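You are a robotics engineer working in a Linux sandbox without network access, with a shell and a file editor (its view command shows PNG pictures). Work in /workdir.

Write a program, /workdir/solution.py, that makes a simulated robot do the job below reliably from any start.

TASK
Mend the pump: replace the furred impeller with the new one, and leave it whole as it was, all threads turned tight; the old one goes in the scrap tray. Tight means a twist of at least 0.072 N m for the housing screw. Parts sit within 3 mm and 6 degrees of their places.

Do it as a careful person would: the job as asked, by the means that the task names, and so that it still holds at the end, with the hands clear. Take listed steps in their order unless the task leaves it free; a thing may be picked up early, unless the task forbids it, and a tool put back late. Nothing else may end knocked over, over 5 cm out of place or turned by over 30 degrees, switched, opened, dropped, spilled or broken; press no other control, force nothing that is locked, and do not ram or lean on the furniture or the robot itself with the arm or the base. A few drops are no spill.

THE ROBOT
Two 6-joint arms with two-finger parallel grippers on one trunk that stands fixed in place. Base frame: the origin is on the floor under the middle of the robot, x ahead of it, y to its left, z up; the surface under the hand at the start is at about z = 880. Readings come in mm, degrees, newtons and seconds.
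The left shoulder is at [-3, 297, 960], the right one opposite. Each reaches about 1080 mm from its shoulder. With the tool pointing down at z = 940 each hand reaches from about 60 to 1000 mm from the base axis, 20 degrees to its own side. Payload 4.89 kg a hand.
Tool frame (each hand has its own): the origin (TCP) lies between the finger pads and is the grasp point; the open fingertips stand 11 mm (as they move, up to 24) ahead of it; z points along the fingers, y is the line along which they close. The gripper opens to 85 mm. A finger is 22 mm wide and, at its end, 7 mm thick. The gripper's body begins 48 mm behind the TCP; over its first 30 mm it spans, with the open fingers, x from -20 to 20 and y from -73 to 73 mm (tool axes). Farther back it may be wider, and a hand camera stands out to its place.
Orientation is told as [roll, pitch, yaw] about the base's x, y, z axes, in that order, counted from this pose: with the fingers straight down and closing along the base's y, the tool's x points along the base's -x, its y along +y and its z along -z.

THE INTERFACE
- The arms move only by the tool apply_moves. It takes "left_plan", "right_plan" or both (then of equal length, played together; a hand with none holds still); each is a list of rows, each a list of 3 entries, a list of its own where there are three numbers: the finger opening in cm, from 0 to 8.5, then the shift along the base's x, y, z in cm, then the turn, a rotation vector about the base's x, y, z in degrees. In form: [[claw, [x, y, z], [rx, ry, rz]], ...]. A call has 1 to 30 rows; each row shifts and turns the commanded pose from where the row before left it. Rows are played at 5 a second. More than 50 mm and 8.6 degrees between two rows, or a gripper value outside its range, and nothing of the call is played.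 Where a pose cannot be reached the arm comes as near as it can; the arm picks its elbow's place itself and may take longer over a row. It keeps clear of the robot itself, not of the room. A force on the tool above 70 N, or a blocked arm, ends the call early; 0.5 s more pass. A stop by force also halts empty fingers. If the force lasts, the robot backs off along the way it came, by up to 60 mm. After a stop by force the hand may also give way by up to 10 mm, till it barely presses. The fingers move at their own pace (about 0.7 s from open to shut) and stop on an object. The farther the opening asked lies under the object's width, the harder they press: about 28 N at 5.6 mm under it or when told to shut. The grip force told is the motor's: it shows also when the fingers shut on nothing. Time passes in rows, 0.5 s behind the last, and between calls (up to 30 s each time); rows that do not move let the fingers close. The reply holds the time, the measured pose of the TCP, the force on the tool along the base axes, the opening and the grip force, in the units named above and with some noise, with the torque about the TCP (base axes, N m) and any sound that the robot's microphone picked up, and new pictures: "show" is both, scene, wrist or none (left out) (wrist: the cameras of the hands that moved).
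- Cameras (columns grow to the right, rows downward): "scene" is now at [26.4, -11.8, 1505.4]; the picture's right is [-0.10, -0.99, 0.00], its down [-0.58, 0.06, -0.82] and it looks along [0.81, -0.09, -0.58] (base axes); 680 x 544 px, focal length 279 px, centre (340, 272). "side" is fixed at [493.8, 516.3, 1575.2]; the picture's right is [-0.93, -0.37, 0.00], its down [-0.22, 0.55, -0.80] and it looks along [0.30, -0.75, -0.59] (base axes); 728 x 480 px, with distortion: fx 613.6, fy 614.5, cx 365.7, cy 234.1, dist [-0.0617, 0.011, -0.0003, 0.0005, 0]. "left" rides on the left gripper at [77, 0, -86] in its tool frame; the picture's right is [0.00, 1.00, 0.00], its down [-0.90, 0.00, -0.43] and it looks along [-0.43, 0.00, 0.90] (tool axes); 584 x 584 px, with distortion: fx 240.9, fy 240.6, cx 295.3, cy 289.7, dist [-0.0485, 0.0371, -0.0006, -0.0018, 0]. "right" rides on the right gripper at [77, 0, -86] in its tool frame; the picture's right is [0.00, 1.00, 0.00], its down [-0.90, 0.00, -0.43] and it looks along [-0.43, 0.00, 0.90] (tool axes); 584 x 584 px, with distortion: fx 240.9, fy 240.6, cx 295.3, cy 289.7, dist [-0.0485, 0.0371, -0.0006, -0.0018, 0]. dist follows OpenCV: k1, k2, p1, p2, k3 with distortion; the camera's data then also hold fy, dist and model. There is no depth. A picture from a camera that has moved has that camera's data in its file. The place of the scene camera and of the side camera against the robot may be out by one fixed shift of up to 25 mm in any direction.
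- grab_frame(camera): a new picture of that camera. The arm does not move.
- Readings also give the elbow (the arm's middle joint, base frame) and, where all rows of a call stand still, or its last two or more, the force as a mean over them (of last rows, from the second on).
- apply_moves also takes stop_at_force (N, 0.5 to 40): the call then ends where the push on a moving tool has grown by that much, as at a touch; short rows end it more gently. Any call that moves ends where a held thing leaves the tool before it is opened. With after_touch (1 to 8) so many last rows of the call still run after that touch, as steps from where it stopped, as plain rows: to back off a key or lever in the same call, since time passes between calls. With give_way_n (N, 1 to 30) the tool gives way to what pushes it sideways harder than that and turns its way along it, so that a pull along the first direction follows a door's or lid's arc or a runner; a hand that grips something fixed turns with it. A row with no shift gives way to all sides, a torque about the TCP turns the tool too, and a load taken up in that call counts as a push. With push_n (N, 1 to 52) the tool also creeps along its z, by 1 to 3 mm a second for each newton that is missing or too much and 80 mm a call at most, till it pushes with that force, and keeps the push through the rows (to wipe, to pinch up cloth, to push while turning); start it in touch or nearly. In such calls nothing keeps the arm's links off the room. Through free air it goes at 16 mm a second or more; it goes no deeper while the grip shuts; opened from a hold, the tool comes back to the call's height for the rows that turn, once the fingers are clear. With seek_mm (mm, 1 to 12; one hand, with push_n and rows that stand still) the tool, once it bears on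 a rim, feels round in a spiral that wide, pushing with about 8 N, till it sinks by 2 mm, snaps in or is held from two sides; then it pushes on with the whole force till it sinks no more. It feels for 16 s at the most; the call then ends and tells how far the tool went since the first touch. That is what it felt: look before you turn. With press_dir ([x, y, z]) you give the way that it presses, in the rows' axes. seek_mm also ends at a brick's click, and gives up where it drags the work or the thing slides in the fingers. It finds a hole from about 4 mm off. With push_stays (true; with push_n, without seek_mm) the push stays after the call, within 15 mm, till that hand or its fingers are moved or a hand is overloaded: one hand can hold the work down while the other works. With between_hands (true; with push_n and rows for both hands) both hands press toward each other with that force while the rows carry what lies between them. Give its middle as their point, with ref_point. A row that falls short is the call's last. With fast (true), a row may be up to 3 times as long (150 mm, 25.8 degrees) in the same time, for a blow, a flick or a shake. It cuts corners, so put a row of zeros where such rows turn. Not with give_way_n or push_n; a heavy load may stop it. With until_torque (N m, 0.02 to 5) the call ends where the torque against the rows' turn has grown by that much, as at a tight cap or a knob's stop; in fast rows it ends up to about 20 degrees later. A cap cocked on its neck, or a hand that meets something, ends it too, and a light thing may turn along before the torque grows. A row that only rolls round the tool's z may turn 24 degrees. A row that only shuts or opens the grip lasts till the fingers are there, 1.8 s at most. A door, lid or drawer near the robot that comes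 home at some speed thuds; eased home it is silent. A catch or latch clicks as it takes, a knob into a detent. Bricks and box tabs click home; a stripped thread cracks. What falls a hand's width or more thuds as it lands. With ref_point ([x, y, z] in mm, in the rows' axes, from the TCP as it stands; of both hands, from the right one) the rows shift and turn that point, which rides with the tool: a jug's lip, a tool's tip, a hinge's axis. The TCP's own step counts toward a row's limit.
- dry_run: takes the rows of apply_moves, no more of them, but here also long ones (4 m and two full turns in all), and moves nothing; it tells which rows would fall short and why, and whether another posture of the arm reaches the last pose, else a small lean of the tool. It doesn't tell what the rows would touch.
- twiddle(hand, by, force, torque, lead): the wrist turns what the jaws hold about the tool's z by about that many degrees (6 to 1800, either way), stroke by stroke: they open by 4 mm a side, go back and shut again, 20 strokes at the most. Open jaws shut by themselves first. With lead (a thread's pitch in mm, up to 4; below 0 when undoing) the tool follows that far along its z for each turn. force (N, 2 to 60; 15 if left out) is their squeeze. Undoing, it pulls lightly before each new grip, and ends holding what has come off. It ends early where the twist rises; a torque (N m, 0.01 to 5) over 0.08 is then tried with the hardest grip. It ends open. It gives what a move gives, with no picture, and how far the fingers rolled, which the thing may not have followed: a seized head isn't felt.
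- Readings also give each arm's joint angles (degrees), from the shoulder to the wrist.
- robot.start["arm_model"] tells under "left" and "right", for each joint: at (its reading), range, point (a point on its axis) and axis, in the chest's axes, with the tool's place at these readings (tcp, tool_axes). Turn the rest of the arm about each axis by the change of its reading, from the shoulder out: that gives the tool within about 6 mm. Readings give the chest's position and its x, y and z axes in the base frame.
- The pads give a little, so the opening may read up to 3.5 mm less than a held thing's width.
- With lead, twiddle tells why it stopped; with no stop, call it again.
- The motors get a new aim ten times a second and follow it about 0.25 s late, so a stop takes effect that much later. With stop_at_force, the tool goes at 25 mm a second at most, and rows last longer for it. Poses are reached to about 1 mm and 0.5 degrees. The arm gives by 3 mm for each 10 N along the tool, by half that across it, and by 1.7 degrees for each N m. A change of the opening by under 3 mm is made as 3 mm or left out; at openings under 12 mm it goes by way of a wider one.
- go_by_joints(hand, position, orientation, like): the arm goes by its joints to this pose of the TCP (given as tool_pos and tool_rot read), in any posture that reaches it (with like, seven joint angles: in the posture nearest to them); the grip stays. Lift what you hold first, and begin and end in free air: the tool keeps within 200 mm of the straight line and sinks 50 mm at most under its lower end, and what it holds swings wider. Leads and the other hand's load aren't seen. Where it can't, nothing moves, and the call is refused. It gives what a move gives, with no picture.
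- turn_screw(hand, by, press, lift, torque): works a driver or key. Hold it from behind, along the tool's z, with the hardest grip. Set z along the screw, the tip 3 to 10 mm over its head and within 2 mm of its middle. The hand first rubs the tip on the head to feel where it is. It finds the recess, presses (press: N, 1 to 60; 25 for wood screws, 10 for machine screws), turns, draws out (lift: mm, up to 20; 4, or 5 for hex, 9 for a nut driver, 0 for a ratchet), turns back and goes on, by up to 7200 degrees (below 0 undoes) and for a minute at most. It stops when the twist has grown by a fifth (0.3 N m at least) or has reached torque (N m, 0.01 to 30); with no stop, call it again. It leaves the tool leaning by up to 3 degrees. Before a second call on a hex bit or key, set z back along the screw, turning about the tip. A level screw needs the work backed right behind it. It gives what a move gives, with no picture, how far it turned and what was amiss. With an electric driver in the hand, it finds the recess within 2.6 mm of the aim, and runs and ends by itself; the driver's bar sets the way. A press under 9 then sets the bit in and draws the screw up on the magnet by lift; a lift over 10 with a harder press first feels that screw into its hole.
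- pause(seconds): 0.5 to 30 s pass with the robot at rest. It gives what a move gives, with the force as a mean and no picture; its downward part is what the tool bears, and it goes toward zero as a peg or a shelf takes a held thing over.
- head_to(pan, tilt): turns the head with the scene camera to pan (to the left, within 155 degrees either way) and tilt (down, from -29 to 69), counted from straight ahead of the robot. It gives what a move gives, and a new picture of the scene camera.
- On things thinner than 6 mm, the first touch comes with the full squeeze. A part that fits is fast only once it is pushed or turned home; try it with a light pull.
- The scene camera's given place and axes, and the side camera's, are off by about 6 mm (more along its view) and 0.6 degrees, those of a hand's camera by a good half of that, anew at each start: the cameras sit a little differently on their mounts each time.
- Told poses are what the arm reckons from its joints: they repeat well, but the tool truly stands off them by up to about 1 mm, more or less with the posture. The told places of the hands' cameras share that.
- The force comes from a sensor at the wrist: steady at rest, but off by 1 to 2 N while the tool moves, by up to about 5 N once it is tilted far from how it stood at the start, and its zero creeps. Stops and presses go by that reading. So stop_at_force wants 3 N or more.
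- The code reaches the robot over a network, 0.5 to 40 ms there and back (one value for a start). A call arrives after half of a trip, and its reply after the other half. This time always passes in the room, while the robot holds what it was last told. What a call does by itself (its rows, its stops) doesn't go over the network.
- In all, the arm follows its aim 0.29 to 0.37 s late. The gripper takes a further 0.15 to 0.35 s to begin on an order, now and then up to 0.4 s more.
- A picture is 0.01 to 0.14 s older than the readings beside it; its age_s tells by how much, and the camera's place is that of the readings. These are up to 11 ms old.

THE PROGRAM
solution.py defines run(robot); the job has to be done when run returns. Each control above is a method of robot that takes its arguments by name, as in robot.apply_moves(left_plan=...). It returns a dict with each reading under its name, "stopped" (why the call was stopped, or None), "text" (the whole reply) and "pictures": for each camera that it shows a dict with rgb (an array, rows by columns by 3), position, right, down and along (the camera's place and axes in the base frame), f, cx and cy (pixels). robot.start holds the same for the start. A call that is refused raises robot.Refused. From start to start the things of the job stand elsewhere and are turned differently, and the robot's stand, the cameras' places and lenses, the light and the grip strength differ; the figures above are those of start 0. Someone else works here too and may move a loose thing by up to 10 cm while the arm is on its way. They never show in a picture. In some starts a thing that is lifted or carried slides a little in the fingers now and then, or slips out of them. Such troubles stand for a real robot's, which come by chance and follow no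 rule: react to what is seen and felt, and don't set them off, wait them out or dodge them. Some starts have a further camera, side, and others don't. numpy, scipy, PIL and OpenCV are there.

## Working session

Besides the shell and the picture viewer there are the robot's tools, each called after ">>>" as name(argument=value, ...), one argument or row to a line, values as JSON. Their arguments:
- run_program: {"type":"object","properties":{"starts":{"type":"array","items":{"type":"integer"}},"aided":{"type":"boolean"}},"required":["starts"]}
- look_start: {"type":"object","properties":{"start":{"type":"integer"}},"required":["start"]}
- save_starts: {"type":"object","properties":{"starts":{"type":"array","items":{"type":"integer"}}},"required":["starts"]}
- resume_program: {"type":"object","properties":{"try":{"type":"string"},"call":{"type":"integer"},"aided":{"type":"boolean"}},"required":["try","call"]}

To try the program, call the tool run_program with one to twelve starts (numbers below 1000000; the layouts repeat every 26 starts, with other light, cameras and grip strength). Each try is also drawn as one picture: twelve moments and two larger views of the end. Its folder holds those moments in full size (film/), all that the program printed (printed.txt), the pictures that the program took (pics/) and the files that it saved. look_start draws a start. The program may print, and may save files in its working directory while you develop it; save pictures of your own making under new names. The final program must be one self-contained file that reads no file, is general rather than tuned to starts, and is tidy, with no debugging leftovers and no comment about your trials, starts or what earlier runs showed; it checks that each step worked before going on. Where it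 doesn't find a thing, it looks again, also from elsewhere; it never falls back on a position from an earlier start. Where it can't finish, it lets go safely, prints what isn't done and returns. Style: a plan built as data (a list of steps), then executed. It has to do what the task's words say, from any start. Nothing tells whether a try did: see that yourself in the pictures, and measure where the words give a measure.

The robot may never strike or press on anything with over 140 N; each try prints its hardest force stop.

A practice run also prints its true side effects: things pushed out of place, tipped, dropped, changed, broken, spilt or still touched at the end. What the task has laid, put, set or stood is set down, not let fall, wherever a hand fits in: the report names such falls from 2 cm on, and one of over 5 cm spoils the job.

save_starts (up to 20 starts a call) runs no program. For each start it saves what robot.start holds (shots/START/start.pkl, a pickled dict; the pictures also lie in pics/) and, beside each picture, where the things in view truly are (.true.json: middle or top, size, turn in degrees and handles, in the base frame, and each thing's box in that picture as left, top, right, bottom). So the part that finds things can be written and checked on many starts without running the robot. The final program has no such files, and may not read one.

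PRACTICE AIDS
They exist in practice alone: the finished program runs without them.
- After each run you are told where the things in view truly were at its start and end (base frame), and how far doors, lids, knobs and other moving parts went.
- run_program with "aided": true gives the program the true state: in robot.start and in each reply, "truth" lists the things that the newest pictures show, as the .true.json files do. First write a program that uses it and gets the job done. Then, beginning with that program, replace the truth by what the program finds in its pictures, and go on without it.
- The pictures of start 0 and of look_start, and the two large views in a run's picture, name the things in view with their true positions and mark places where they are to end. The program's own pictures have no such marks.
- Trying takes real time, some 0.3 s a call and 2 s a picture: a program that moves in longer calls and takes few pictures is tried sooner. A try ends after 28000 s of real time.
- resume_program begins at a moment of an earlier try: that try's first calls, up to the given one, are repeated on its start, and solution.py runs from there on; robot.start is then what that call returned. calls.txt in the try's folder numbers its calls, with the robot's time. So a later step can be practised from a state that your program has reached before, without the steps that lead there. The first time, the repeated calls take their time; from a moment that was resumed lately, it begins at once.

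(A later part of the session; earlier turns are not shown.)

```bash
cd /workdir; cat src/20_vision.py src/30_shapes.py
```

```text
# ---------------------------------------------------------------------------
# Pictures, and fitting the edges of known shapes to them
# ---------------------------------------------------------------------------


CAMERA = Pose((77.0, 0.0, -85.5), np.array([[0, -0.9026, -0.4305], [1, 0, 0], [0, -0.4305, 0.9026]]))


class View:
    """One picture with its lens and the pose of its camera."""

    def __init__(self, picture, tcp=None, mount=np.zeros(6), grippers=()):
        self.rgb = picture["rgb"]
        self.grippers = grippers  # the pose and the opening of each
        self.smooth = cv2.GaussianBlur(self.rgb.astype(np.float32), (0, 0), 0.6)
        axes = np.array([picture["right"], picture["down"], picture["along"]], float).T
        self.told = Pose(picture["position"], Rotation.from_matrix(axes).as_matrix())
        if tcp is not None:  # a hand's camera: tie it to the reading that the hand moves by
            self.told.p = tcp - self.told.R @ (CAMERA.R.T @ -CAMERA.p)
        self.pose = self.told.nudged(mount)
        self.focal = vec(picture["f"], picture.get("fy", picture["f"]))
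        self.centre = vec(picture["cx"], picture["cy"]) - PIXEL_OFFSET
        self.dist = np.array(picture.get("dist", np.zeros(5)), float)

    def lens(self, q):
        """Pixels of points in the camera's frame; far outside for those out of sight."""
        xy = np.clip(q[..., :2] / np.maximum(q[..., 2:], 1.0), -1.6, 1.6)
        x, y = xy[..., 0], xy[..., 1]
        k1, k2, p1, p2, k3 = self.dist
        r = x * x + y * y
        bent = np.stack([x * k + 2 * p1 * x * y + p2 * (r + 2 * x * x),
                         y * k + p1 * (r + 2 * y * y) + 2 * p2 * x * y], -1)
        return np.where(q[..., 2:] > 1.0, bent * self.focal + self.centre, -1000.0)

    def pixels(self, points):
        return self.lens(self.pose.inverse()(points))

    def ray(self, pixel):
        matrix = np.array([[self.focal[0], 0, self.centre[0]], [0, self.focal[1], self.centre[1]], [0, 0, 1]])
        x, y = cv2.undistortPointsIter(np.array(pixel, float).reshape(1, 1, 2), matrix, self.dist,
                                       None, None, (3, 30, 1e-9)).ravel()
        return unit(self.pose.R @ vec(x, y, 1))

    def inside(self, pixels, margin=2.0):
        limit = vec(*self.rgb.shape[1::-1]) - 1 - margin
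        return np.all((pixels > margin) & (pixels < limit), axis=-1)

    def colours(self, pixels):
        """Colours at a two-dimensional array of pixels."""
        if not pixels.size:
            return np.zeros(pixels.shape[:2] + (3,))
        return cv2.remap(self.smooth, pixels.astype(np.float32), None, cv2.INTER_CUBIC,
                         borderMode=cv2.BORDER_REPLICATE)

    def colours_of(self, points):
        return np.maximum(self.colours(self.pixels(points[None]))[0], 1)

    def flat(self, xs, ys, z):  #D
        pixels = self.pixels(np.stack(np.broadcast_arrays(xs[:, None], ys[None, :], z), -1))  #D
        return self.colours(pixels), self.inside(pixels)  #D

    def past_grippers(self, shape, pose):
        """The shape of a thing at that pose, without the edges that a gripper hides."""
        def visible(eye):
            samples = whole = shape(eye)
            for tool, opening in self.grippers:
                in_tool = tool.inverse() @ pose
                samples = unhidden(samples, eye, lambda points: in_gripper(in_tool(points), opening))
            return samples if len(samples) > len(whole) / 4 else whole
        return visible


# An edge sample is a row of 12: point, tangent, outward direction, and the mix
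# of colours in which the inner side is the brighter one (zeros: unknown).
ANY = vec(0, 0, 0)
LIGHT = vec(0.2, 0.3, 0.5)
WARM = vec(0.5, 0.2, -1.2)
RED = vec(0.8, -0.9, 0.0)
BLUE = vec(-0.8, 0.0, 1.0)


def edge(points, tangents, outward, mix):
    return np.hstack(np.broadcast_arrays(points, tangents, outward, mix))


def line(a, b, outward, mix=ANY, gap=3.0):
    a, b = np.array(a, float), np.array(b, float)
    count = max(2, int(norm(b - a) / gap))
    share = (np.arange(count)[:, None] + 0.5) / count
    return edge(a + share * (b - a), unit(b - a), np.array(outward, float), mix)


def circle(centre, radius, mix=ANY, count=48, axes=(X, Y)):
    angles = np.linspace(0, 2 * np.pi, count, endpoint=False)[:, None]
    out = np.cos(angles) * axes[0] + np.sin(angles) * axes[1]
    along = np.cos(angles) * axes[1] - np.sin(angles) * axes[0]
    return edge(np.array(centre, float) + radius * out, along, out, mix)


def arc(eye, z, radius, outward, mix):
    """The part of a ring round the z axis that faces the eye."""
    ring = circle(z * Z, radius, mix, 54)
    ring = ring[np.sum(unit((eye - ring[:, :3]) * vec(1, 1, 0)) * ring[:, 6:9], axis=1) > 0.55]
    ring[:, 6:9] = outward
    return ring


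def rectangle(half_x, half_y, z, mix=ANY, gap=3.0, corner=2.0):
    a, b = half_x - corner, half_y - corner
    return np.vstack([line((s * half_x, -b, z), (s * half_x, b, z), s * X, mix, gap) for s in (-1, 1)]
                     + [line((-a, s * half_y, z), (a, s * half_y, z), s * Y, mix, gap) for s in (-1, 1)])


def spokes(count, inner, outer, half_width, z, mix):
    """Both long edges of spokes round the z axis, of which one lies along y."""
    rows = []
    for angle in np.arange(count) * 360 / count:
        across, along, _ = turn(Z * angle).T
        rows += [line(z * Z + inner * along + s * half_width * across, z * Z + outer * along + s * half_width * across,
                      s * across, mix) for s in (-1, 1)]
    return np.vstack(rows)


def flanks(eye, profile, mix=ANY, gap=3.0):
    """Both outlines of a body round the z axis; profile lists (z, radius)."""
    toward = unit(eye * vec(1, 1, 0))
    across = np.cross(Z, toward)
    rows = []
    for (z0, r0), (z1, r1) in zip(profile, profile[1:]):
        slope = (r1 - r0) / (z1 - z0)
        facing = (r0 + slope * (eye[2] - z0)) / norm(eye[:2])
        if abs(facing) < 0.95:
            for side in (-1, 1):
                out = facing * toward + side * math.sqrt(1 - facing ** 2) * across
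                rows.append(line(out * r0 + z0 * Z, out * r1 + z1 * Z, out, mix, gap))
    return np.vstack(rows) if rows else np.zeros((0, 12))


def faces_eye(samples, eye):
    return np.sum((eye - samples[:, :3]) * samples[:, 6:9], axis=1) > 0


def within(profile, points):
    """Which points lie inside a body round the z axis."""
    heights, radii = np.array(profile, float).T
    return np.hypot(points[..., 0], points[..., 1]) < np.interp(points[..., 2], heights, radii - 0.5, 0, 0)


def in_gripper(points, opening, margin=3.0):
    """Which points in a tool's frame lie in its gripper, or within the margin of it."""
    x, y, z = np.abs(points[..., 0]) - margin, np.abs(points[..., 1]), points[..., 2] - margin
    fingers = (y > opening / 2 - 1) & (y - margin < opening / 2 + 9 + 0.7 * np.maximum(-points[..., 2], 0)) & (z < 23)
    return np.where(z > -49, fingers & (x < np.where(z > -19, 11, 19)), (x < 37) & (y - margin < 57) & (z > -250))


def unhidden(samples, eye, solid):
    """The samples that the eye sees; solid(points) tells which points lie inside something."""
    way = eye - samples[:, :3]
    length = np.linalg.norm(way, axis=1, keepdims=True)
    steps = np.hstack([np.minimum(np.geomspace(2, 60, 24), length - 30), np.maximum(length - np.arange(30, 160, 4), 2)])
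    return samples[~solid(samples[:, None, :3] + steps[..., None] * unit(way)[:, None]).any(axis=1)]


def in_picture(view, seen, samples):
    """Pixels and outward normals of edge samples; seen maps them to the camera's frame."""
    pixels = view.lens(seen(samples[:, :3]))
    along = view.lens(seen(samples[:, :3] + 0.5 * samples[:, 3:6])) - pixels
    out = view.lens(seen(samples[:, :3] + 0.5 * samples[:, 6:9])) - pixels
    normals = along[:, ::-1] * vec(1, -1) / np.maximum(np.linalg.norm(along, axis=1, keepdims=True), 1e-9)
    return pixels, normals * np.sign(np.sum(normals * out, axis=1, keepdims=True))


def contrast(step, mix):
    """How well colour steps (inner minus outer; samples, places, 3) suit their edges."""
    return np.where(mix.any(axis=1)[:, None], np.einsum("nkc,nc->nk", step, mix),
                    np.sqrt(np.mean(step ** 2, axis=-1)))


def find_edges(view, seen, samples, reach, floor=5.0):
    """For each sample the best edge within reach pixels: (its pixel, normal, found or not)."""
    pixels, normals = in_picture(view, seen, samples)
    offsets = np.arange(-reach - 1, reach + 1.01, 0.5)
    strip = pixels[:, None] + offsets[None, :, None] * normals[:, None]
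    sideways = (normals[:, ::-1] * vec(0.8, -0.8))[:, None]
    profile = (view.colours(strip - sideways) + view.colours(strip) + view.colours(strip + sideways)) / 3
    score = contrast(profile[:, :-2] - profile[:, 2:], samples[:, 9:])
    before, here, after = score[:, :-2], score[:, 1:-1], score[:, 2:]
    offsets = offsets[2:-2]
    peaks = np.where((here >= before) & (here > after) & (here > floor),
                     np.sqrt(np.abs(here)) * np.exp(-0.5 * (offsets / reach) ** 2), 0)
    best = (np.arange(len(samples)), peaks.argmax(axis=1))
    bend = np.minimum(before[best] - 2 * here[best] + after[best], -1e-6)
    shift = offsets[best[1]] + np.clip(0.25 * (before[best] - after[best]) / bend, -0.5, 0.5)
    found = (peaks[best] > 0) & view.inside(pixels, reach + 2)
    return pixels + shift[:, None] * normals, normals, found


def fit(terms, spread, reaches=(5, 4, 3, 2, 1.5)):
    """Fit unknowns that start at zero and are expected within their spread.

    A term is (view, shape, seen): shape(eye) gives the edge samples of a thing in its own
    frame, and seen(unknowns) its pose in the camera's frame. Gives the unknowns and, for
    each term, the share of its samples that lie on an edge."""
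    spread = np.array(spread, float)
    free = np.flatnonzero(spread > 0)
    x = np.zeros(len(spread))
    for reach in reaches:
        matches = []
        for view, shape, seen in terms:
            samples = shape(seen(x).inverse().p)
            goal, normals, found = find_edges(view, seen(x), samples, reach)
            matches.append((view, seen, samples[found, :3], goal[found], normals[found], len(samples)))

        def misses(x):
            return [np.sum((view.lens(seen(x)(points)) - goal) * normals, axis=1)
                    for view, seen, points, goal, normals, _ in matches]

        for _ in range(4):
            miss = np.concatenate(misses(x))
            slopes = np.array([(np.concatenate(misses(x + 0.01 * step)) - miss) / 0.01
                               for step in np.eye(len(x))[free]])
            weights = 1 / (1 + (miss / (0.25 * reach)) ** 2) ** 2
            x[free] -= np.linalg.solve((slopes * weights) @ slopes.T + np.diag(spread[free] ** -2),
                                       (slopes * weights) @ miss + x[free] / spread[free] ** 2)
    return x, [np.sum(np.abs(miss) < 0.8) / max(1, match[-1]) for miss, match in zip(misses(x), matches)]


SEEN = 0.5  # the share of a thing's edges that must be found
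LEVEL = vec(10, 10, 0, 0, 0, 10)  # spread of a thing that stands at a known height


def fit_pose(views, shape, guess, spread=LEVEL, reaches=(5, 4, 3, 2, 1.5)):
    """The pose of one thing near a guess, and the share of its edges found in the worst view."""
    terms = [(view, view.past_grippers(shape, guess),
              lambda x, start=view.pose.inverse() @ guess: start.nudged(x)) for view in views]
    x, shares = fit(terms, spread, reaches)
    return guess.nudged(x), float(min(shares))


def scan(view, shape, guess, turns, span, gap):
    """The poses that suit the picture best: the guess, turned in each way and shifted on a level grid."""
    line_up = np.arange(-(span // gap), span // gap + 1) * gap
    shifts = np.stack(np.broadcast_arrays(line_up[:, None], line_up[None, :], 0.0), -1).reshape(-1, 3)
    poses = [Pose(guess.p, matrix @ guess.R) for matrix in turns]
    scores = []
    for pose in poses:
        samples = shape(pose.inverse()(view.pose.p))
        samples = samples[np.linspace(0, len(samples) - 1, min(len(samples), 90)).astype(int)]
        inner, outer = (view.pixels(pose(samples[:, None, :3] + s * 0.6 * gap * samples[:, None, 6:9]) + shifts)
                        for s in (-1, 1))
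        step = (view.colours(inner) - view.colours(outer)) * view.inside(inner)[..., None]
        scores.append(np.tanh(contrast(step, samples[:, 9:]) / 15).sum(axis=0) / max(1, len(samples)))
    best, which = np.max(scores, axis=0), np.argmax(scores, axis=0)
    square = best.reshape(len(line_up), -1)
    peaks = np.flatnonzero(square == cv2.dilate(square, np.ones((5, 5))))
    return [poses[which[i]].shifted(shifts[i]) for i in peaks[np.argsort(-best[peaks])]]


def yaws(step, limit):
    return [turn(Z * angle) for angle in np.arange(-limit, limit, step)]


# ---------------------------------------------------------------------------
# The things of the job. Each frame lies in the middle of the thing's underside
# (the board's: on its top, under the pump), with x away from the pump's outlet.
# ---------------------------------------------------------------------------

PIXEL_OFFSET = 0.5
TABLE_TOP = 880.0
BOARD_MIDDLE, BOARD_HALF, BOARD_THICK = vec(10, 0, 0), (85.0, 280.0), 10.0
PLATE_TOP = 66.0  # the motor's face, over the board
FLANGE_HALF, FLANGE_THICK = (50.0, 56.0), 5.0
BOWL_RADIUS, BOWL_TOP = 39.0, 58.7
INLET_RADIUS, INLET_BORE, INLET_TOP = 16.0, 11.8, 84.1
SCREWS = (vec(0, 48, 0), vec(0, -48, 0))
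PINS = (vec(36, 44, 11.1), vec(36, -44, 11.1))
SHAFT_TOP = 21.5
TRAY_HALF, TRAY_FLOOR, TRAY_TOP = (60.0, 47.5), 4.0, 28.0

HOUSING = [(0, BOWL_RADIUS), (BOWL_TOP, BOWL_RADIUS), (BOWL_TOP + 0.1, INLET_RADIUS), (INLET_TOP, INLET_RADIUS)]
STRAINER = [(0, 30), (33, 30), (33.1, 8), (50, 8)]
IMPELLER = [(0, 25), (12, 25), (12.1, 8), (27, 8)]
TRAY = [(0, TRAY_HALF[1]), (TRAY_TOP, TRAY_HALF[1])]
PUMP = [(0, 75), (PLATE_TOP + 5, 75), (PLATE_TOP + BOWL_TOP, 42), (PLATE_TOP + INLET_TOP, 18)]

# The driver's frame lies in its handle's end, with z toward the tip.
BUTT = [(0, 6), (1, 10), (3, 13.3), (6, 15.4), (16.3, 16.3)]
GRIP = [(16.3, 16.3), (54, 16.1), (66, 14.6), (77.5, 12.4)]
COLLAR = [(77.5, 12.4), (84, 12.1), (93, 13.2), (98, 12.4), (101, 9.4), (102, 5)]
SHAFT = [(102.1, 2.9), (189, 2.9)]
BIT = [(189, 2.8), (200, 2.7), (202.5, 2.0), (204.5, 0.8)]
DRIVER = BUTT + GRIP + COLLAR + SHAFT + BIT
TIP = vec(0, 0, 204.5)


def board_shape(eye):
    outline = rectangle(*BOARD_HALF, 0.0, WARM, gap=6.0)
    outline[:, :3] += BOARD_MIDDLE
    outline[faces_eye(outline, eye), 2] = -BOARD_THICK
    return unhidden(outline, eye, lambda points: within(PUMP, points))


def housing_shape(eye):
    flange = rectangle(*FLANGE_HALF, FLANGE_THICK, LIGHT)
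    flange = flange[(flange[:, 0] > -49) | (np.abs(flange[:, 1]) > 18)]
    flange[faces_eye(flange, eye), 2] = 0.3
    samples = np.vstack([flange, circle(BOWL_TOP * Z, BOWL_RADIUS, count=72),
                         flanks(eye, [(FLANGE_THICK + 3, BOWL_RADIUS), (BOWL_TOP - 2, BOWL_RADIUS)], gap=5.0)])
    return np.vstack([unhidden(samples, eye, lambda points: within(HOUSING, points)),
                      circle(INLET_TOP * Z, INLET_BORE, -LIGHT)])


def driver_shape(eye):
    samples = np.vstack([flanks(eye, BUTT, RED, 1.0), flanks(eye, GRIP, -LIGHT), flanks(eye, COLLAR, RED, 1.0),
                         flanks(eye, SHAFT, ANY, 4.0), flanks(eye, BIT, -LIGHT, 1.0),
                         arc(eye, *GRIP[0], Z, RED), arc(eye, *GRIP[-1], -Z, RED), arc(eye, *BIT[0], -Z, -LIGHT)])
    return unhidden(samples, eye, lambda points: within(DRIVER, points))


def bands_shape(eye):
    """The red edges of the handle, which show against any background."""
    return np.vstack([arc(eye, *GRIP[0], Z, RED), arc(eye, *GRIP[-1], -Z, RED), arc(eye, 97.5, 12.5, Z, RED),
                      flanks(eye, COLLAR[1:3], RED, 1.0)])


def handle_shape(eye):
    samples = driver_shape(eye)
    return samples[samples[:, 2] < SHAFT[0][0]]


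def plate_shape(eye):
    outline = rectangle(*FLANGE_HALF, 0.0, BLUE)
    return np.vstack([outline[~faces_eye(outline, eye)]]
                     + [circle(screw, 2.8, -LIGHT, 12) for screw in SCREWS]
                     + [circle(pin, 2.3, LIGHT, 12) for pin in PINS])


def bare_plate_shape(eye):
    return np.vstack([plate_shape(eye), circle(SHAFT_TOP * Z, 3.1, LIGHT, 36)])


def strainer_shape(eye):
    rim = circle(31 * Z, 29.7, BLUE)
    rim[faces_eye(rim, eye), 2] = 3.0
    samples = np.vstack([rim, circle(30.5 * Z, 26.4, -BLUE), spokes(8, 12, 25, 2.35, 32.6, BLUE),
                         flanks(eye, [(6, 29.7), (30, 29.7)], BLUE), flanks(eye, [(35, 8), (49, 8)], BLUE)])
    return unhidden(samples, eye, lambda points: within([(33, 8.5), (50, 8.5)], points))


def impeller_shape(eye, mix):
    samples = np.vstack([circle(3 * Z, 25.1, mix, 60), spokes(6, 11, 23.5, 1.3, 12, LIGHT)])
    return np.vstack([unhidden(samples, eye, lambda points: within([(0, 8.5), (27, 8.5)], points)),
                      circle(27 * Z, 8.1, LIGHT, 20), circle(27 * Z, 3.0, -LIGHT, 16)])


def tray_shape(eye):
    rim = rectangle(*TRAY_HALF, TRAY_TOP, RED, gap=4.0, corner=10.0)
    rim[faces_eye(rim, eye), 2] = 10.0
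    return rim


def fingers_shape(eye):
    """The outline of the wide open fingers' pads, in the tool's frame."""
    rows = []
    for s in (-1, 1):
        rows += [line((8.5, s * 44.5, 11), (8.5, s * 48, 11), X, -LIGHT, 0.4),
                 line((5.5, s * 42.75, 11), (-5, s * 42.75, 11), -s * Y, -LIGHT, 1.0),
                 line((-10.3, s * 42.5, 4), (-10.3, s * 42.5, -23), -X, -LIGHT, 2.0),
                 line((9, s * 50.65, 9), (9, s * 50.65, 3), s * Y, -LIGHT, 1.0)]
    return np.vstack(rows)


class Thing:
    """Something to look for, which looks the same when turned by its fold."""

    gap, spread = 4.0, vec(10, 10, 1, 0.2, 0.2, 10)
    slide, least_slide = vec(2, 1, 2, 0.3, 3, 2), 1.3  # how it may move in a grip, and what can be seen of that
    # Where to look for it in a grip, the likely places first (across, outward, swivel), and in how many pixels round them.
    slips, reaches = [list(product([0], (0, 3, 6, 9), [0]))], (5, 4, 3, 2, 1.5)
    lying, middle = np.eye(3), vec(0, 0, 15)

    def __init__(self, name, shape, profile, fold, juts=()):
        self.name, self.fold = name, fold
        self.shape = self.boldest = shape
        self.radius, self.height = max(radius for _, radius in profile), profile[-1][0]
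        self.pose = None  # where it was last seen
        self.outline = np.vstack([circle(z * Z, radius) for z, radius in profile] + list(juts))[:, :3]

    def turns(self):
        return yaws(7.5, self.fold / 2)

    def fit(self, views, guess, spread):
        """Its pose near a guess, and the share of its edges that were found."""
        pose, share = fit_pose(views, self.shape, guess, spread)
        log('      fit', self.name, pose.p, round(pose.yaw, 1), round(pose.tilt, 1), 'share', share, 'colour', float(self.has_its_colour(views[-1], pose)))  #D
        return pose, share * self.has_its_colour(views[-1], pose)

    def has_its_colour(self, view, pose):
        return True

    def shape_in_hand(self, view, pose):
        return view.past_grippers(self.shape, pose)

    def detect(self, view, place, span):
        """Its best fit in a picture, within the span round a place."""
        guesses = scan(view, self.shape, Pose(place, self.lying), self.turns(), span, self.gap)[:5]
        return max((self.fit([view], guess, self.spread) for guess in guesses), key=lambda found: found[1])

    def hull(self):
        """Points round it, in the base frame."""
        return self.pose(self.outline)

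    def fall(self, pose):
        """Reckon where it is after it has slipped out of a hand at that pose."""
        self.pose = Pose((*(pose(self.middle) - self.lying @ self.middle)[:2], TABLE_TOP + 5), self.lying)


class Part(Thing):
    """A part of the pump, which is gripped from above by its stem."""

    def __init__(self, name, shape, profile, fold, depth, **more):
        super().__init__(name, shape, profile, fold, **more)
        self.depth = depth  # how far it must rise to come free
        self.tips, self.width = profile[-2][0] + 2.5, 2 * profile[-1][1]  # of the fingers on its stem
        self.claw = self.width + 20


class SmallPart(Part):
    """A light round part, which may lie tilted over an edge."""

    gap, spread, least_slide = 2.5, vec(10, 10, 1, 10, 10, 10), 2.8

    def turns(self):
        tilts = [np.eye(3)] + [turn(matrix @ X * 19) for matrix in yaws(45, 180)]
        return [tilt @ matrix for tilt in tilts for matrix in yaws(15, self.fold / 2)]


class Impeller(SmallPart):
    """The furred impeller is browner than the picture as a whole, the new one is not."""

    def __init__(self, name, mix, blueness):
        super().__init__(name, lambda eye: impeller_shape(eye, mix), IMPELLER, 60, 27)
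        self.blueness = blueness

    def has_its_colour(self, view, pose):
        hub = view.colours_of(pose(circle(self.height * Z, 5.5, count=12)[:, :3])).mean(axis=0)
        red, _, blue = hub / np.maximum(np.median(view.rgb[::4, ::4], axis=(0, 1)), 1)
        return self.blueness[0] <= blue / (red + blue) <= self.blueness[1]


class Tray(Thing):
    def __init__(self):
        super().__init__("scrap tray", tray_shape, TRAY, 180, juts=[rectangle(*TRAY_HALF, TRAY_TOP)])

    def has_its_colour(self, view, pose):
        red, green, _ = view.colours_of(pose(rectangle(*np.subtract(TRAY_HALF, 8), TRAY_TOP)[:, :3])).T
        return np.mean(green < 0.6 * red) > 0.6


class Driver(Thing):
    """The screwdriver. After a fall it may lean on something, or stand in a screw."""

    spread, lying, middle = vec(10, 5, 10, 0.3, 10, 0), turn(X * 93.2), vec(0, 0, 80)
    slide, least_slide = vec(2, 1, 0, 0.5, 2, 0), 0.8
    slips = [[(0, 0, 0)], list(product(range(-20, 21, 4), (0, 6, 12), range(-20, 21, 4)))]
    reaches = (8, 6, 4, 3, 2, 1.5)
    # By how much the tip points down, and how high the handle's end is over the table.
    attitudes = ((3, 22), (78, 283), (-17, 17), (86, 287), (68, 272), (25, 100), (0, 95), (-38, 17), (48, 170))

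    def __init__(self):
        super().__init__("screwdriver", driver_shape, DRIVER, 360)
        self.boldest = handle_shape

    def shape_in_hand(self, view, pose):
        return bands_shape

    def detect(self, view, place, span):
        best, spread = (None, 0.0), self.spread
        for pitch, height in self.attitudes:
            start = Pose((*place[:2], TABLE_TOP + height), turn(X * (90 + pitch)))
            step = 9 / max(0.2, math.cos(math.radians(pitch)))
            for guess in scan(view, handle_shape, start, yaws(step, 180), span, 5.5)[:3]:
                guess = fit_pose([view], handle_shape, guess, spread, (8, 6, 4, 3))[0]
                best = max(best, self.fit([view], guess, spread), key=lambda found: found[1])
            if best[1] > 0.58:
                break
            spread = vec(10, 10, 10, 10, 10, 0)
        return best

    def fall(self, pose):
        super().fall(pose)
        if pose.tilt > 160:
            self.pose = pose
```

```bash
cd /workdir; cat dev/dbg.py dev/core.py dev/t28.py dev/ed.py dev/mk.sh; ls dev; ls runs | tail -50 | tr '\n' ' '
```

```text
import builtins, pickle
np.set_printoptions(suppress=True, linewidth=200)
_log = open('log.txt', 'w')
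def log(*a):
    builtins.print(*[np.round(x, 2) if isinstance(x, (np.ndarray, float)) else x for x in a], file=_log, flush=True)
def st(h, tag=''):
    l = h.readings; n = h.name
    log(tag, 't', l['t'], n, l[n + '_tool_pos'], l[n + '_tool_rot'], 'F', l[n + '_wrist_force'], 'T', l[n + '_wrist_torque'], 'op', l[n + '_opening'], l[n + '_grip_force'], 'J', l[n + '_joint angles'][3], l[n + '_joint angles'][6], l.get('stopped') or '')
_n = [0]
def save(h, tag=None):
    _n[0] += 1
    d = dict(h.readings['pictures'][h.name]); d['reading'] = {k: v for k, v in h.readings.items() if k not in ('pictures', 'arm_model', 'text')}
    d['hand'] = h.name; d['mount'] = h.mount.copy()
    log('  pic', _n[0], h.name)
    pickle.dump(d, open(f'{tag or "v%03d" % _n[0]}.pkl', 'wb'))
def tr(o, *names):
    for t in o.get('truth') or []:
        if any(n in t['name'] for n in names): log('    T', t['name'], t.get('centre'), t.get('yaw'), t.get('tilt'), t.get('foot_top_z'))
def truth(o, name): return [x for x in o['truth'] if x['name'] == name]
def extra(o):
    keys = ('left_', 'right_', 'chest', 'head', 't:')
    log('    X', ' | '.join(l for l in o['text'].split('\n') if not l.startswith(keys)))
def dump(job, tag='state'):
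    things = {id(v): k for k, v in job.__dict__.items() if isinstance(v, Thing)}
    def enc(v):
        if isinstance(v, Hand): return ('attr', v.name)
        if isinstance(v, Thing): return ('attr', things[id(v)])
        if isinstance(v, Pose): return ('pose', v.p.tolist(), v.R.tolist())
        if isinstance(v, np.ndarray): return ('arr', v.tolist())
        if isinstance(v, dict): return ('dict', {k: enc(x) for k, x in v.items()})
        if isinstance(v, list): return ('list', [enc(x) for x in v])
        if isinstance(v, np.floating): return ('raw', float(v))
        return ('raw', v)
    d = {k: enc(v) for k, v in job.__dict__.items() if k not in ('robot', 'readings', 'left', 'right', 'overview') and not isinstance(v, Thing)}
    d['_things'] = {k: enc(getattr(job, k).pose) for k in things.values()}
    d['_hands'] = {h.name: {k: enc(v) for k, v in h.__dict__.items() if k not in ('robot', 'readings', 'arm', 'name')} for h in (job.left, job.right)}
    d['_start'] = {k: job.readings[k] for k in ('arm_model', 'chest position', 'chest axes')}
    d['_t'] = job.readings['t']
    open(tag + '.txt', 'w').write(repr(d))
def restore(robot, d):
    class R: pass
    r = R(); r.start = dict(d['_start']); r.start.update({k: v for k, v in robot.pause(seconds=0.5).items() if k not in d['_start']})
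    job = Job(r); job.robot = job.left.robot = job.right.robot = robot
    def dec(v):
        if v[0] == 'attr': return getattr(job, v[1])
        if v[0] == 'pose': return Pose(v[1], np.array(v[2]))
        if v[0] == 'arr': return np.array(v[1])
        if v[0] == 'dict': return {k: dec(x) for k, x in v[1].items()}
        if v[0] == 'list': return [dec(x) for x in v[1]]
        return v[1]
    for k, v in d.items():
        if k[0] != '_': setattr(job, k, dec(v))
    for k, v in d['_things'].items(): getattr(job, k).pose = dec(v)
    for n, attrs in d['_hands'].items():
        for k, v in attrs.items(): setattr(getattr(job, n), k, dec(v))
    return job
import glob, pickle, os
from PIL import Image, ImageDraw
for _f in sorted(glob.glob('/workdir/src/*.py')): exec(compile(open(_f).read(), _f, 'exec'))
from cam import zoom, mont
def load(p): return pickle.load(open(p if p.endswith('.pkl') else p+'.pkl','rb'))
def overlay(view, items, k=3, box=None, reach=1.5):
    """items: (shape, pose)"""
    allp=[]; data=[]
    for shape,pose in items:
        seen=view.pose.inverse()@pose; s=view.past_grippers(shape,pose)(seen.inverse().p)
        px,n=in_picture(view,seen,s); g,_,f=find_edges(view,seen,s,reach); data.append((px,g,f)); allp.append(px[view.inside(px)])
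    if box is None:
        a=np.vstack(allp); lo=np.maximum(a.min(0)-12,0).astype(int); hi=np.minimum(a.max(0)+12,view.rgb.shape[1::-1]).astype(int); box=(*lo,*hi)
    if k>20: k=max(1,int(k/max(box[2]-box[0],box[3]-box[1])))
    im=np.array(zoom(view.rgb,box,k,0))
    for px,g,f in data:
        for a,b,c in zip(px,g,f):
            q=np.int32((a-box[:2]+.5)*k*16)
            cv2.circle(im,tuple(q),20,(0,255,0) if c and norm(a-b)<.8 else (255,0,255),-1,cv2.LINE_AA,4)
    return im
def hv(path,h,mount=np.zeros(6)):
    p=load(path); return View(p,np.array(p['reading'][h+'_tool_pos']),mount)
def sv(s,h,mount=np.zeros(6)):
    d=load(f'/workdir/shots/{s}/start'); return View(d['pictures'][h],np.array(d[h+'_tool_pos']) if h in('left','right') else None,mount)
def rv(run,i):
    p=load(f'/workdir/runs/{run}/v{i:03d}'); h=p['hand']; v=View(p,np.array(p['reading'][h+'_tool_pos']),p['mount']); v.reading=p['reading']; v.hand=h; v.grippers=[(tool_of(v,n),v.reading[n+'_opening']) for n in ('left','right')]
    return v
def tool_of(v,h):
    r=v.reading; return Pose(r[h+'_tool_pos'],Rotation.from_euler('xyz',r[h+'_tool_rot'],degrees=True).as_matrix()@DOWN)
np.set_printoptions(suppress=True,linewidth=200)
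def log(*a): print(*[np.round(x, 2) if isinstance(x, (np.ndarray, float)) else x for x in a])
import sys
sys.path.insert(0,'/workdir/dev')
from core import *
ims=[]
for a in sys.argv[1:]:
    run,i=a.split(':'); v=rv(run,int(i)); ims.append(cv2.resize(v.rgb[100:520,80:500],None,fx=1,fy=1))
n=3 if len(ims)%3==0 else 2
Image.fromarray(np.vstack([np.hstack(ims[k:k+n]) for k in range(0,len(ims),n)])).save('/tmp/o.png')
def sub(path, pairs):
    path='/workdir/src/'+path
    s=open(path).read()
    for a,b in pairs:
        assert s.count(a)==1, (path, s.count(a), a)
        s=s.replace(a,b)
    open(path,'w').write(s)
def between(path, a, b, new):
    path='/workdir/src/'+path
    s=open(path).read(); i=s.index(a); j=s.index(b,i) if b else len(s)
    open(path,'w').write(s[:i]+new+s[j:])
#!/bin/bash
# builds an experiment: library + debug helpers + stdin
cd /workdir; cat src/[1-8]*.py dev/dbg.py - > solution.py; python3 -c "import ast;ast.parse(open('solution.py').read())"; date
ba0.py
brief.py
c0.npy
cal007.pkl
cam.py
core.py
dbg.py
e_ab.txt
e_cycle.txt
e_land.txt
e_loop.txt
e_seat.py
ed.py
exp1.py
kin.py
lib0.py
mk.sh
mock.py
mockall.sh
mont.py
seatpics.py
strokes.py
t1.py
t10.py
t11.py
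t12.py
t13.py
t14.py
t15.py
t16.py
t17.py
t18.py
t19.py
t2.py
t20.py
t21.py
t22.py
t23.py
t24.py
t25.py
t26.py
t27.py
t28.py
t29.py
t3.py
t30.py
t31.py
t32.py
t4.py
t5.py
t6.py
t7.py
t8.py
t9.py
tune.py
v.py
031_start16 032_start16 033_start16 034_start0 035_start100 035_start101 035_start102 035_start103 035_start104 035_start105 035_start106 035_start107 035_start108 035_start109 035_start110 035_start111 036_start112 036_start113 036_start114 036_start115 036_start116 036_start117 036_start118 036_start119 036_start120 036_start121 036_start122 036_start123 037_start124 037_start125 037_start126 037_start127 037_start128 037_start129 037_start130 037_start131 037_start132 037_start133 037_start134 037_start135 038_start112 038_start113 038_start114 038_start115 038_start116 038_start117 038_start118 038_start119 038_start121 038_start122 
```

```bash
cd /workdir; grep -n -E "STEP|pic|grip for|pins|in hand hous|SEAT|T housing screw" runs/037_start126/log.txt | cut -c1-170 | sed -n '/take off the housing/,/tighten the first/p' | head -80; cat dev/t32.py | head -40
```

```text
158:STEP take off the housing t 370.5
159:  pic 31 left
166:  pic 32 right
168:  pic 33 left
170:  pic 34 left
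172:grip for housing 0 0 8.0
173:  pic 35 left
177:    T housing screw [745.0, 128.0, 962.0] 139.0 0 [954.0, 970.0]
178:    T housing screw [745.0, 32.0, 962.0] 130.0 0 [954.0, 970.0]
180:  pic 36 left
181:      in hand housing jump 1.36 [-0.41  0.    0.51] [-0.94  0.    0.51] -0.22 pad -0.07 0.77
183:    T housing screw [607.0, 128.0, 946.0] 139.0 0 [938.0, 954.0]
184:    T housing screw [607.0, 32.0, 946.0] 130.0 0 [938.0, 954.0]
189:  pic 37 left
191:STEP cycles t 449.6
192:  pic 38 left
194:grip for housing 0 0 8.0
195:  pic 39 left
199:    T housing screw [606.0, 128.0, 888.0] 139.0 0 [880.0, 896.0]
200:    T housing screw [606.0, 32.0, 888.0] 130.0 0 [880.0, 896.0]
202:  pic 40 left
203:      in hand housing jump 0.25 [-0.19 -0.    0.06] [0.03 0.   0.06] -0.04 pad 0.66 0.85
205:    T housing screw [744.0, 127.0, 1022.0] 145.0 0 [1014.0, 1030.0]
206:    T housing screw [745.0, 31.0, 1022.0] 135.0 0 [1014.0, 1030.0]
208:      pins 0 [-0.15 -0.3   8.9 ] -2.86 0.31 [-1.4 -2.6 -1.3]
import re,glob,sys
for f in sorted(glob.glob('/workdir/runs/03[56]_start*/log.txt')):
    L=open(f).read().split('\n'); out=[]; n=0; hs=[]; seen=[]
    for i,l in enumerate(L):
        if l.startswith('STEP take off'): break
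        if l.startswith('TROUBLE'): out.append('TR')
        if l.startswith('  stroke'):
            n+=1; hs.append(float(re.findall(r'[-\d.]+',l)[3]))
        if l.startswith('heights'):
            ts=[re.findall(r'[-\d.]+',x) for x in L[i+1:i+5] if 'T housing screw' in x]
            ts=[t for t in ts if float(t[2])>958 and not any(abs(float(t[1])-y)<5 for y in seen)]
            for t in ts:
                seen.append(float(t[1])); yaw=float(t[3])
                out.append(f'n={n} yaw={yaw:.0f} res={(yaw+90-270*n+180)%360-180:.0f} h0={hs[0]:.1f} h7-9={hs[7]-hs[0]:.1f},{hs[8]-hs[0]:.1f}' if len(hs)>8 else f'n={n}')
            n=0; hs=[]
    print(f[-20:-8], ' | '.join(out))
```

```bash
cd /workdir; python3 dev/t28.py 037_start126:35 037_start126:36 037_start126:39 037_start126:40
```

```text
(no output)
```

View /tmp/o.png

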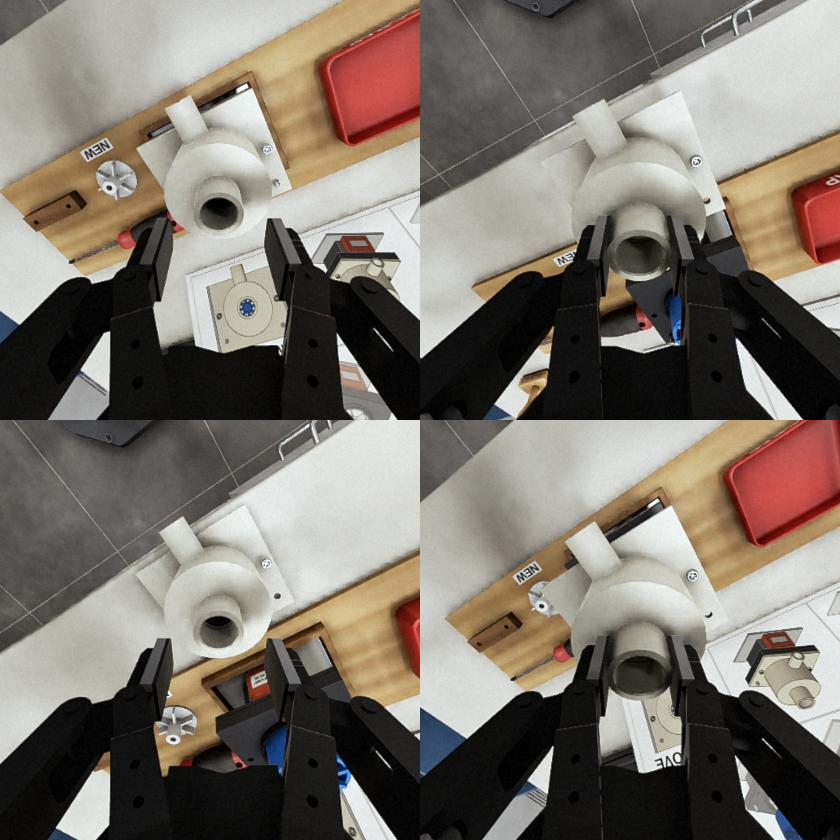

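```bash
cd /workdir; for f in runs/0{2[5-9],3[0-7]}_start*/log.txt; do awk -v f=$(basename $(dirname $f)) '/^STEP/{s=$2" "$3" "$4} /in hand/{ for(i=1;i<=NF;i++) if($i=="jump" && $(i+1)>2.9) print f, s, "|", $0 }  /TROUBLE/{print f, s, "|", $0}' $f; done | sed 's/  */ /g' | cut -c1-190 | grep -v "^03[0-4]" | tail -70
```

```text
035_start106 off 0 t | TROUBLE the housing does not come free t 2316.7
035_start107 off 0 t | TROUBLE the housing does not come free t 621.2
035_start107 fit the new | TROUBLE the new impeller does not sit right t 937.8
035_start107 off 0 t | TROUBLE the housing does not come free t 1093.8
035_start107 undo the first | in hand screwdriver jump 4.49 [-0.31 -0. -0.02] [-4.49 0. 0.03] -0.0 pad -4.07 0.62
035_start107 undo the second | TROUBLE the screwdriver has slipped out of the left hand t 1194.8
035_start107 undo the second | TROUBLE the left hand has not got hold t 1274.3
035_start107 undo the second | TROUBLE the left hand has not got hold t 1298.5
035_start107 undo the second | TROUBLE the left hand has not got hold t 1323.0
035_start107 undo the second | TROUBLE the left hand has not got hold t 1347.5
035_start108 undo the first | in hand screwdriver jump 5.65 [ 5.65 -0. 0. ] [0.18 0. 0.04] 0.0 pad 0.79 0.77
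035_start108 put the furred | TROUBLE the furred impeller has slipped out of the right hand t 481.5
035_start108 off 0 t | TROUBLE the housing does not come free t 711.8
035_start108 undo the first | TROUBLE the screwdriver has moved in the fingers t 773.2
035_start108 undo the first | TROUBLE the screwdriver has moved in the fingers t 786.0
035_start108 undo the first | TROUBLE the screwdriver has moved in the fingers t 794.5
035_start108 undo the first | TROUBLE the screwdriver has moved in the fingers t 802.9
035_start108 undo the first | TROUBLE the screwdriver has moved in the fingers t 811.1
035_start109 undo the first | in hand screwdriver jump 3.41 [ 3.41 0. -0.02] [ 0.16 0. -0.02] 0.0 pad 2.46 0.69
035_start109 fit the new | TROUBLE the new impeller has slipped out of the left hand t 509.2
035_start109 fit the new | TROUBLE the new impeller is no longer where it was seen t 533.7
035_start109 fit the new | TROUBLE the new impeller is no longer where it was seen t 552.1
035_start109 fit the new | TROUBLE the new impeller is no longer where it was seen t 571.0
035_start109 fit the new | TROUBLE the new impeller is no longer where it was seen t 589.9
035_start110 fit the new | in hand new impeller jump 3.1 [ 0.48 -0. 2.92] [0.55 0. 2.92] -0.99 pad 0.37 0.44
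035_start110 off 0 t | TROUBLE the housing does not come free t 637.0
035_start110 undo the second | TROUBLE the screwdriver has slipped out of the right hand t 726.6
035_start110 undo the second | TROUBLE the screwdriver is no longer where it was seen t 757.4
035_start110 undo the second | TROUBLE the screwdriver is no longer where it was seen t 771.2
035_start110 undo the second | TROUBLE the screwdriver is no longer where it was seen t 784.6
035_start110 undo the second | TROUBLE the screwdriver is no longer where it was seen t 798.7
035_start111 off 0 t | TROUBLE the housing does not come free t 623.3
035_start111 undo the first | TROUBLE the screwdriver has moved in the fingers t 695.1
035_start111 undo the first | TROUBLE the screwdriver has moved in the fingers t 708.5
035_start111 undo the first | TROUBLE the screwdriver has moved in the fingers t 716.6
035_start111 undo the first | TROUBLE the screwdriver has moved in the fingers t 724.7
035_start111 undo the first | TROUBLE the screwdriver has moved in the fingers t 732.8
036_start112 undo the second | in hand screwdriver jump 8.03 [ 8.03 0. -0.08] [ 0.26 -0. 0.05] 0.0 pad 2.35 0.61
036_start114 undo the first | in hand screwdriver jump 3.75 [ 3.75 0. -0.03] [1.04 0. 0. ] 0.0 pad 2.35 0.73
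036_start114 undo the first | in hand screwdriver jump 3.01 [ 3.01 0. -0.03] [ 0.06 0. -0.03] -0.0 pad 2.92 0.65
036_start115 undo the first | in hand screwdriver jump 6.44 [ 6.44 -0. -0.07] [-0.07 -0. 0.05] 0.0 pad 1.54 0.74
036_start120 take off the | TROUBLE the housing does not come free t 387.3
036_start120 take off the | TROUBLE the housing does not come free t 579.4
036_start122 undo the first | in hand screwdriver jump 3.67 [-3.67 0. -0.05] [0.77 0. 0.01] -0.0 pad -0.91 0.57
036_start122 undo the first | in hand screwdriver jump 4.36 [-4.36 -0. -0.01] [-0.01 0. -0.01] -0.0 pad -1.75 0.62
036_start122 undo the second | in hand screwdriver jump 3.33 [ 3.33 0. -0.01] [ 0.62 -0. 0.04] 0.0 pad -0.32 0.68
036_start122 take off the | in hand screwdriver jump 9.65 [ 9.65 0. -0.1 ] [-0.07 0. 0.13] 0.0 pad 1.57 0.57
036_start123 undo the first | in hand screwdriver jump 6.19 [-6.19 -0. -0.05] [0.01 0. 0.05] -0.0 pad -1.19 0.57
036_start123 undo the first | in hand screwdriver jump 8.15 [ 8.15 0. -0.06] [0.19 0. 0.08] 0.0 pad 1.64 0.57
036_start123 take off the | TROUBLE the housing does not come free t 409.0
037_start124 take off the | TROUBLE the housing does not go down to its place t 396.0
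037_start124 take off the | TROUBLE the housing has moved in the fingers t 406.5
037_start124 take off the | TROUBLE the housing has moved in the fingers t 431.4
037_start125 undo the first | in hand screwdriver jump 8.12 [ 8.12 -0. -0.14] [0.27 0. 0.06] 0.0 pad 2.64 0.63
037_start125 undo the first | in hand screwdriver jump 6.21 [ 6.21 -0. -0.11] [ 0.09 0. -0.03] 0.0 pad 3.68 0.7
037_start125 undo the second | in hand screwdriver jump 5.15 [ 5.15 -0. -0.09] [ 0.27 0. -0.07] 0.0 pad 4.83 0.73
037_start125 undo the second | in hand screwdriver jump 4.45 [ 4.45 -0. -0.07] [ 0.05 0. -0.1 ] -0.0 pad 5.49 0.65
037_start125 undo the second | in hand screwdriver jump 3.75 [ 3.75 -0. -0.05] [-1.84 0. -0.21] -0.0 pad 5.82 0.65
037_start125 undo the second | in hand screwdriver jump 3.35 [ 3.35 0. -0.04] [-1.56 0. -0.18] -0.0 pad 5.72 0.67
037_start125 undo the second | TROUBLE the screwdriver has slid too far in the grip t 324.0
037_start127 take off the | in hand screwdriver jump 3.98 [ 3.98 -0. -0.01] [ 0.34 -0. 0. ] 0.0 pad 1.4 0.55
037_start127 cycles t 386.4 | in hand housing jump 6.13 [-0.57 -0. 5.49] [0.09 0. 5.49] -0.86 pad 0.31 0.14
037_start127 cycles t 386.4 | TROUBLE the housing has moved in the fingers t 409.8
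037_start127 cycles t 410.7 | in hand housing jump 3.24 [ 1.39 -0. -0.99] [ 1.35 0. -0.99] -1.37 pad 2.08 0.19
037_start127 cycles t 410.7 | TROUBLE the housing has moved in the fingers t 412.0
037_start127 cycles t 425.8 | in hand housing jump 2.96 [ 0.7 -0. 0.24] [2.65 0. 0.22] -0.04 pad 1.94 0.17
037_start127 cycles t 425.8 | TROUBLE the housing has moved in the fingers t 430.5
037_start129 take off the | in hand screwdriver jump 3.59 [ 3.59 0. -0.02] [-0.15 0. 0.01] -0.0 pad 0.91 0.61
037_start130 take off the | TROUBLE the screwdriver has slipped out of the left hand t 349.8
037_start132 undo the first | in hand screwdriver jump 8.45 [-8.45 0. -0.1 ] [0.03 0. 0.07] -0.0 pad -2.05 0.65
```

```bash
cd /workdir; cat dev/e_cycle.txt; grep -n -E "T (pump housing|housing screw)|in hand|reckoned|STEP|STOP|TROUBLE|left \[|^put" runs/037_start124/log.txt | sed -n '/take off the housing/,$p' | cut -c1-200 | head -50
```

```text
_plan = Job.plan; _grip = Hand.grip; _scanned = []
def grip(h, width):
    if width == WIDTHS[FROM_BEHIND] and not _scanned and h.aim.p[0] < 740:
        _scanned.append(1); start = h.aim; out = []
        for roll in list(range(-90, 91, 15)) + [0]:
            h.move(start.turned(turn(start.R[:, 2] * roll), start.p), claw=50, rest=1)
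            h.claw = SHUT; h.play([STILL]); h.play([STILL]); out.append(h.opening); h.release(50)
        log('SCAN', out)
    _grip(h, width)
def screws(job):
    o = job.robot.grab_frame(camera='scene')
    s = [(t['centre'], t['tilt'], t['yaw']) for t in o.get('truth') or [] if t['name'] == 'housing screw']
    return s, [(t['centre'][:2], t['yaw']) for t in o['truth'] if t['name'] in ('pump motor', 'pump housing')]
def lost(job, s):
    return any(min(norm(vec(*c[:2]) - job.pump(q)[:2]) for q in SCREWS) > 3.2 or t > 6 for c, t, _ in s)
def cycles(job):
    h, part = job.main, job.housing
    rng = np.random.default_rng(int(job.readings['t'] * 10))
    job.take(part, job.pump); table = part.pose @ h.held.inverse()
    job.hover(job.pump)
    move = h.move
    def split(*goals, **kw):
        if kw.get('pace') == 1.7:
            move(goals[0], pace=1.7); split.seen = screws(job); move(goals[1], pace=1.7)
        else: move(*goals, **kw)
    h.move = split
    for k in range(22):
        e = rng.normal(size=3).clip(-1.6, 1.6) * (0.0, 0.45)[k % 2]
        seat = job.pump.nudged(vec(e[0], e[1], 0, 0, 0, e[2])) @ h.held.inverse()
        h.settle(seat.shifted(Z * 62), pace=20); h.move(seat.shifted(Z * 20), pace=10)
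        split.seen = None
        trouble = attempt(job.robot, lambda: job.lower_on_pins(seat))
        s, m = screws(job)
        ok = len(s) == 2 and all(c[2] == 962 and t < 3 for c, t, _ in s + (split.seen[0] if split.seen else []))
        log('TRIAL', k, e, 'ok' if ok else (split.seen, s, m), trouble or '', [y for _, _, y in s], h.force)
        if lost(job, s): log('LOST'); break
        low = h.aim
        if h.feel(Z * 14, 4.5, 1.5):
            log('CAUGHT', screws(job), h.force)
            h.move(low, job.twisted(low, 4, 0), pace=2)
            if h.feel(Z * 14, 4.5, 1.5): log('STILL CAUGHT', screws(job), h.force); break
        s, m = screws(job)
        if lost(job, s): log('LOST on lifting', s, m); break
        h.move(seat.shifted(Z * 65), pace=10)
        h.move(Pose((*table.p[:2], h.aim.p[2]), table.R), table.shifted(Z * 10), pace=20)
        h.move(table, pace=2.5, rest=1)
        job.trail_screws()
        h.move(Pose((*table.p[:2], seat.p[2] + 65), table.R), pace=20)
        if k % 4 == 3: job.hover(job.pump)
def plan(job):
    return _plan(job)[:7] + [('cycles', lambda: cycles(job))]
Hand.grip = grip
Job.plan = plan
ATTEMPTS = 3
163:STEP take off the housing t 332.0
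165:      in hand screwdriver jump 1.51 [ 1.51 -0.    0.02] [-0.48 -0.    0.  ] -0.0 pad -0.72 0.53
167:grip t 352.6 left [776.6, 118.5, 1036.6] [-0.1, -45.0, -90.2] F [0.7, 0.1, 1.3] T [-0.13, 0.24, -0.17] op 27.2 30.7 J 71.0 -90.8 
177:    T pump housing [786.0, -20.0, 998.0] -90.0 0 [956.0, 1040.0]
178:    T housing screw [795.0, 28.0, 962.0] -175.0 0 [954.0, 970.0]
179:    T housing screw [795.0, -68.0, 962.0] 164.0 0 [954.0, 970.0]
182:      in hand housing jump 2.36 [ 0.22  0.   -0.37] [-1.7   0.   -0.22] 0.69 pad 0.14 0.29
183:    T pump housing [652.0, 38.0, 969.0] -89.0 5 [922.0, 1016.0]
184:    T housing screw [662.0, 86.0, 929.0] -174.0 5 [920.0, 937.0]
185:    T housing screw [664.0, -11.0, 929.0] 164.0 5 [921.0, 937.0]
186:      reckoned [661.96  40.1  943.46]
187:   STOP right 396.0 stopped in row 20 (right hand): the force on the tool changed by as much as was asked; the commanded pose now lies on the row's line, as far along as 
188:put t 396.0 right [659.6, 39.8, 982.9] [0.1, -3.2, 27.1] F [0.7, -0.3, -1.1] T [0.04, 0.09, 0.03] op 31.6 30.4 J 67.0 0.1 stopped in row 20 (right hand): the force on the tool changed by as much a
189:      left [-0.06  0.58 19.81]
190:TROUBLE the housing does not go down to its place t 396.0
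193:    T pump housing [649.0, 38.0, 925.0] -89.0 1 [881.0, 969.0]
194:    T housing screw [659.0, 86.0, 888.0] -175.0 0 [880.0, 896.0]
195:    T housing screw [660.0, -10.0, 888.0] 163.0 0 [880.0, 896.0]
207:STEP take off the housing t 399.5
211:      in hand housing jump 1.59 [ 0.   -0.    0.17] [-0.15  0.    0.18] 1.15 pad 0.1 0.19
212:TROUBLE the housing has moved in the fingers t 406.5
215:    T pump housing [647.0, 168.0, 970.0] -89.0 2 [926.0, 1014.0]
216:    T housing screw [656.0, 216.0, 929.0] -174.0 2 [921.0, 937.0]
217:    T housing screw [658.0, 119.0, 930.0] 163.0 2 [921.0, 938.0]
230:   STOP right 423.8 stopped in row 20 (right hand): the force on the tool changed by as much as was asked; the commanded pose now lies on the row's line, as far along as 
231:put t 423.8 right [658.9, 173.7, 981.1] [0.0, -3.7, 27.1] F [0.6, -0.3, 0.6] T [0.03, 0.12, 0.03] op 31.2 30.2 J 42.4 8.7 stopped in row 20 (right hand): the force on the tool changed by as much a
232:      left [-0.13  0.68 18.02]
233:STEP take off the housing t 423.8
237:      in hand housing jump 2.35 [ 0.07 -0.    1.14] [0.61 0.   1.1 ] 1.21 pad 0.36 0.2
238:TROUBLE the housing has moved in the fingers t 431.4
241:    T pump housing [649.0, 174.0, 971.0] -89.0 1 [927.0, 1014.0]
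242:    T housing screw [658.0, 222.0, 930.0] -174.0 1 [922.0, 938.0]
243:    T housing screw [660.0, 125.0, 930.0] 163.0 1 [922.0, 938.0]
256:   STOP right 448.9 stopped in row 20 (right hand): the force on the tool changed by as much as was asked; the commanded pose now lies on the row's line, as far along as 
257:put t 448.9 right [659.2, 165.9, 980.6] [0.2, -3.3, 27.1] F [1.2, 0.4, 0.4] T [-0.04, 0.19, 0.03] op 31.2 30.8 J 43.8 8.1 stopped in row 20 (right hand): the force on the tool changed by as much a
258:      left [-0.48  0.88 17.51]
261:held left [-86.5   -0.37   4.55] [117.99   0.1    6.12] moved [0.06 0.1  0.61] 0.48
266:   STOP right 487.2 stopped in row 9 (right hand): the force on the tool changed by as much as was asked; the commanded pose now lies on the row's line, as far along as t
```

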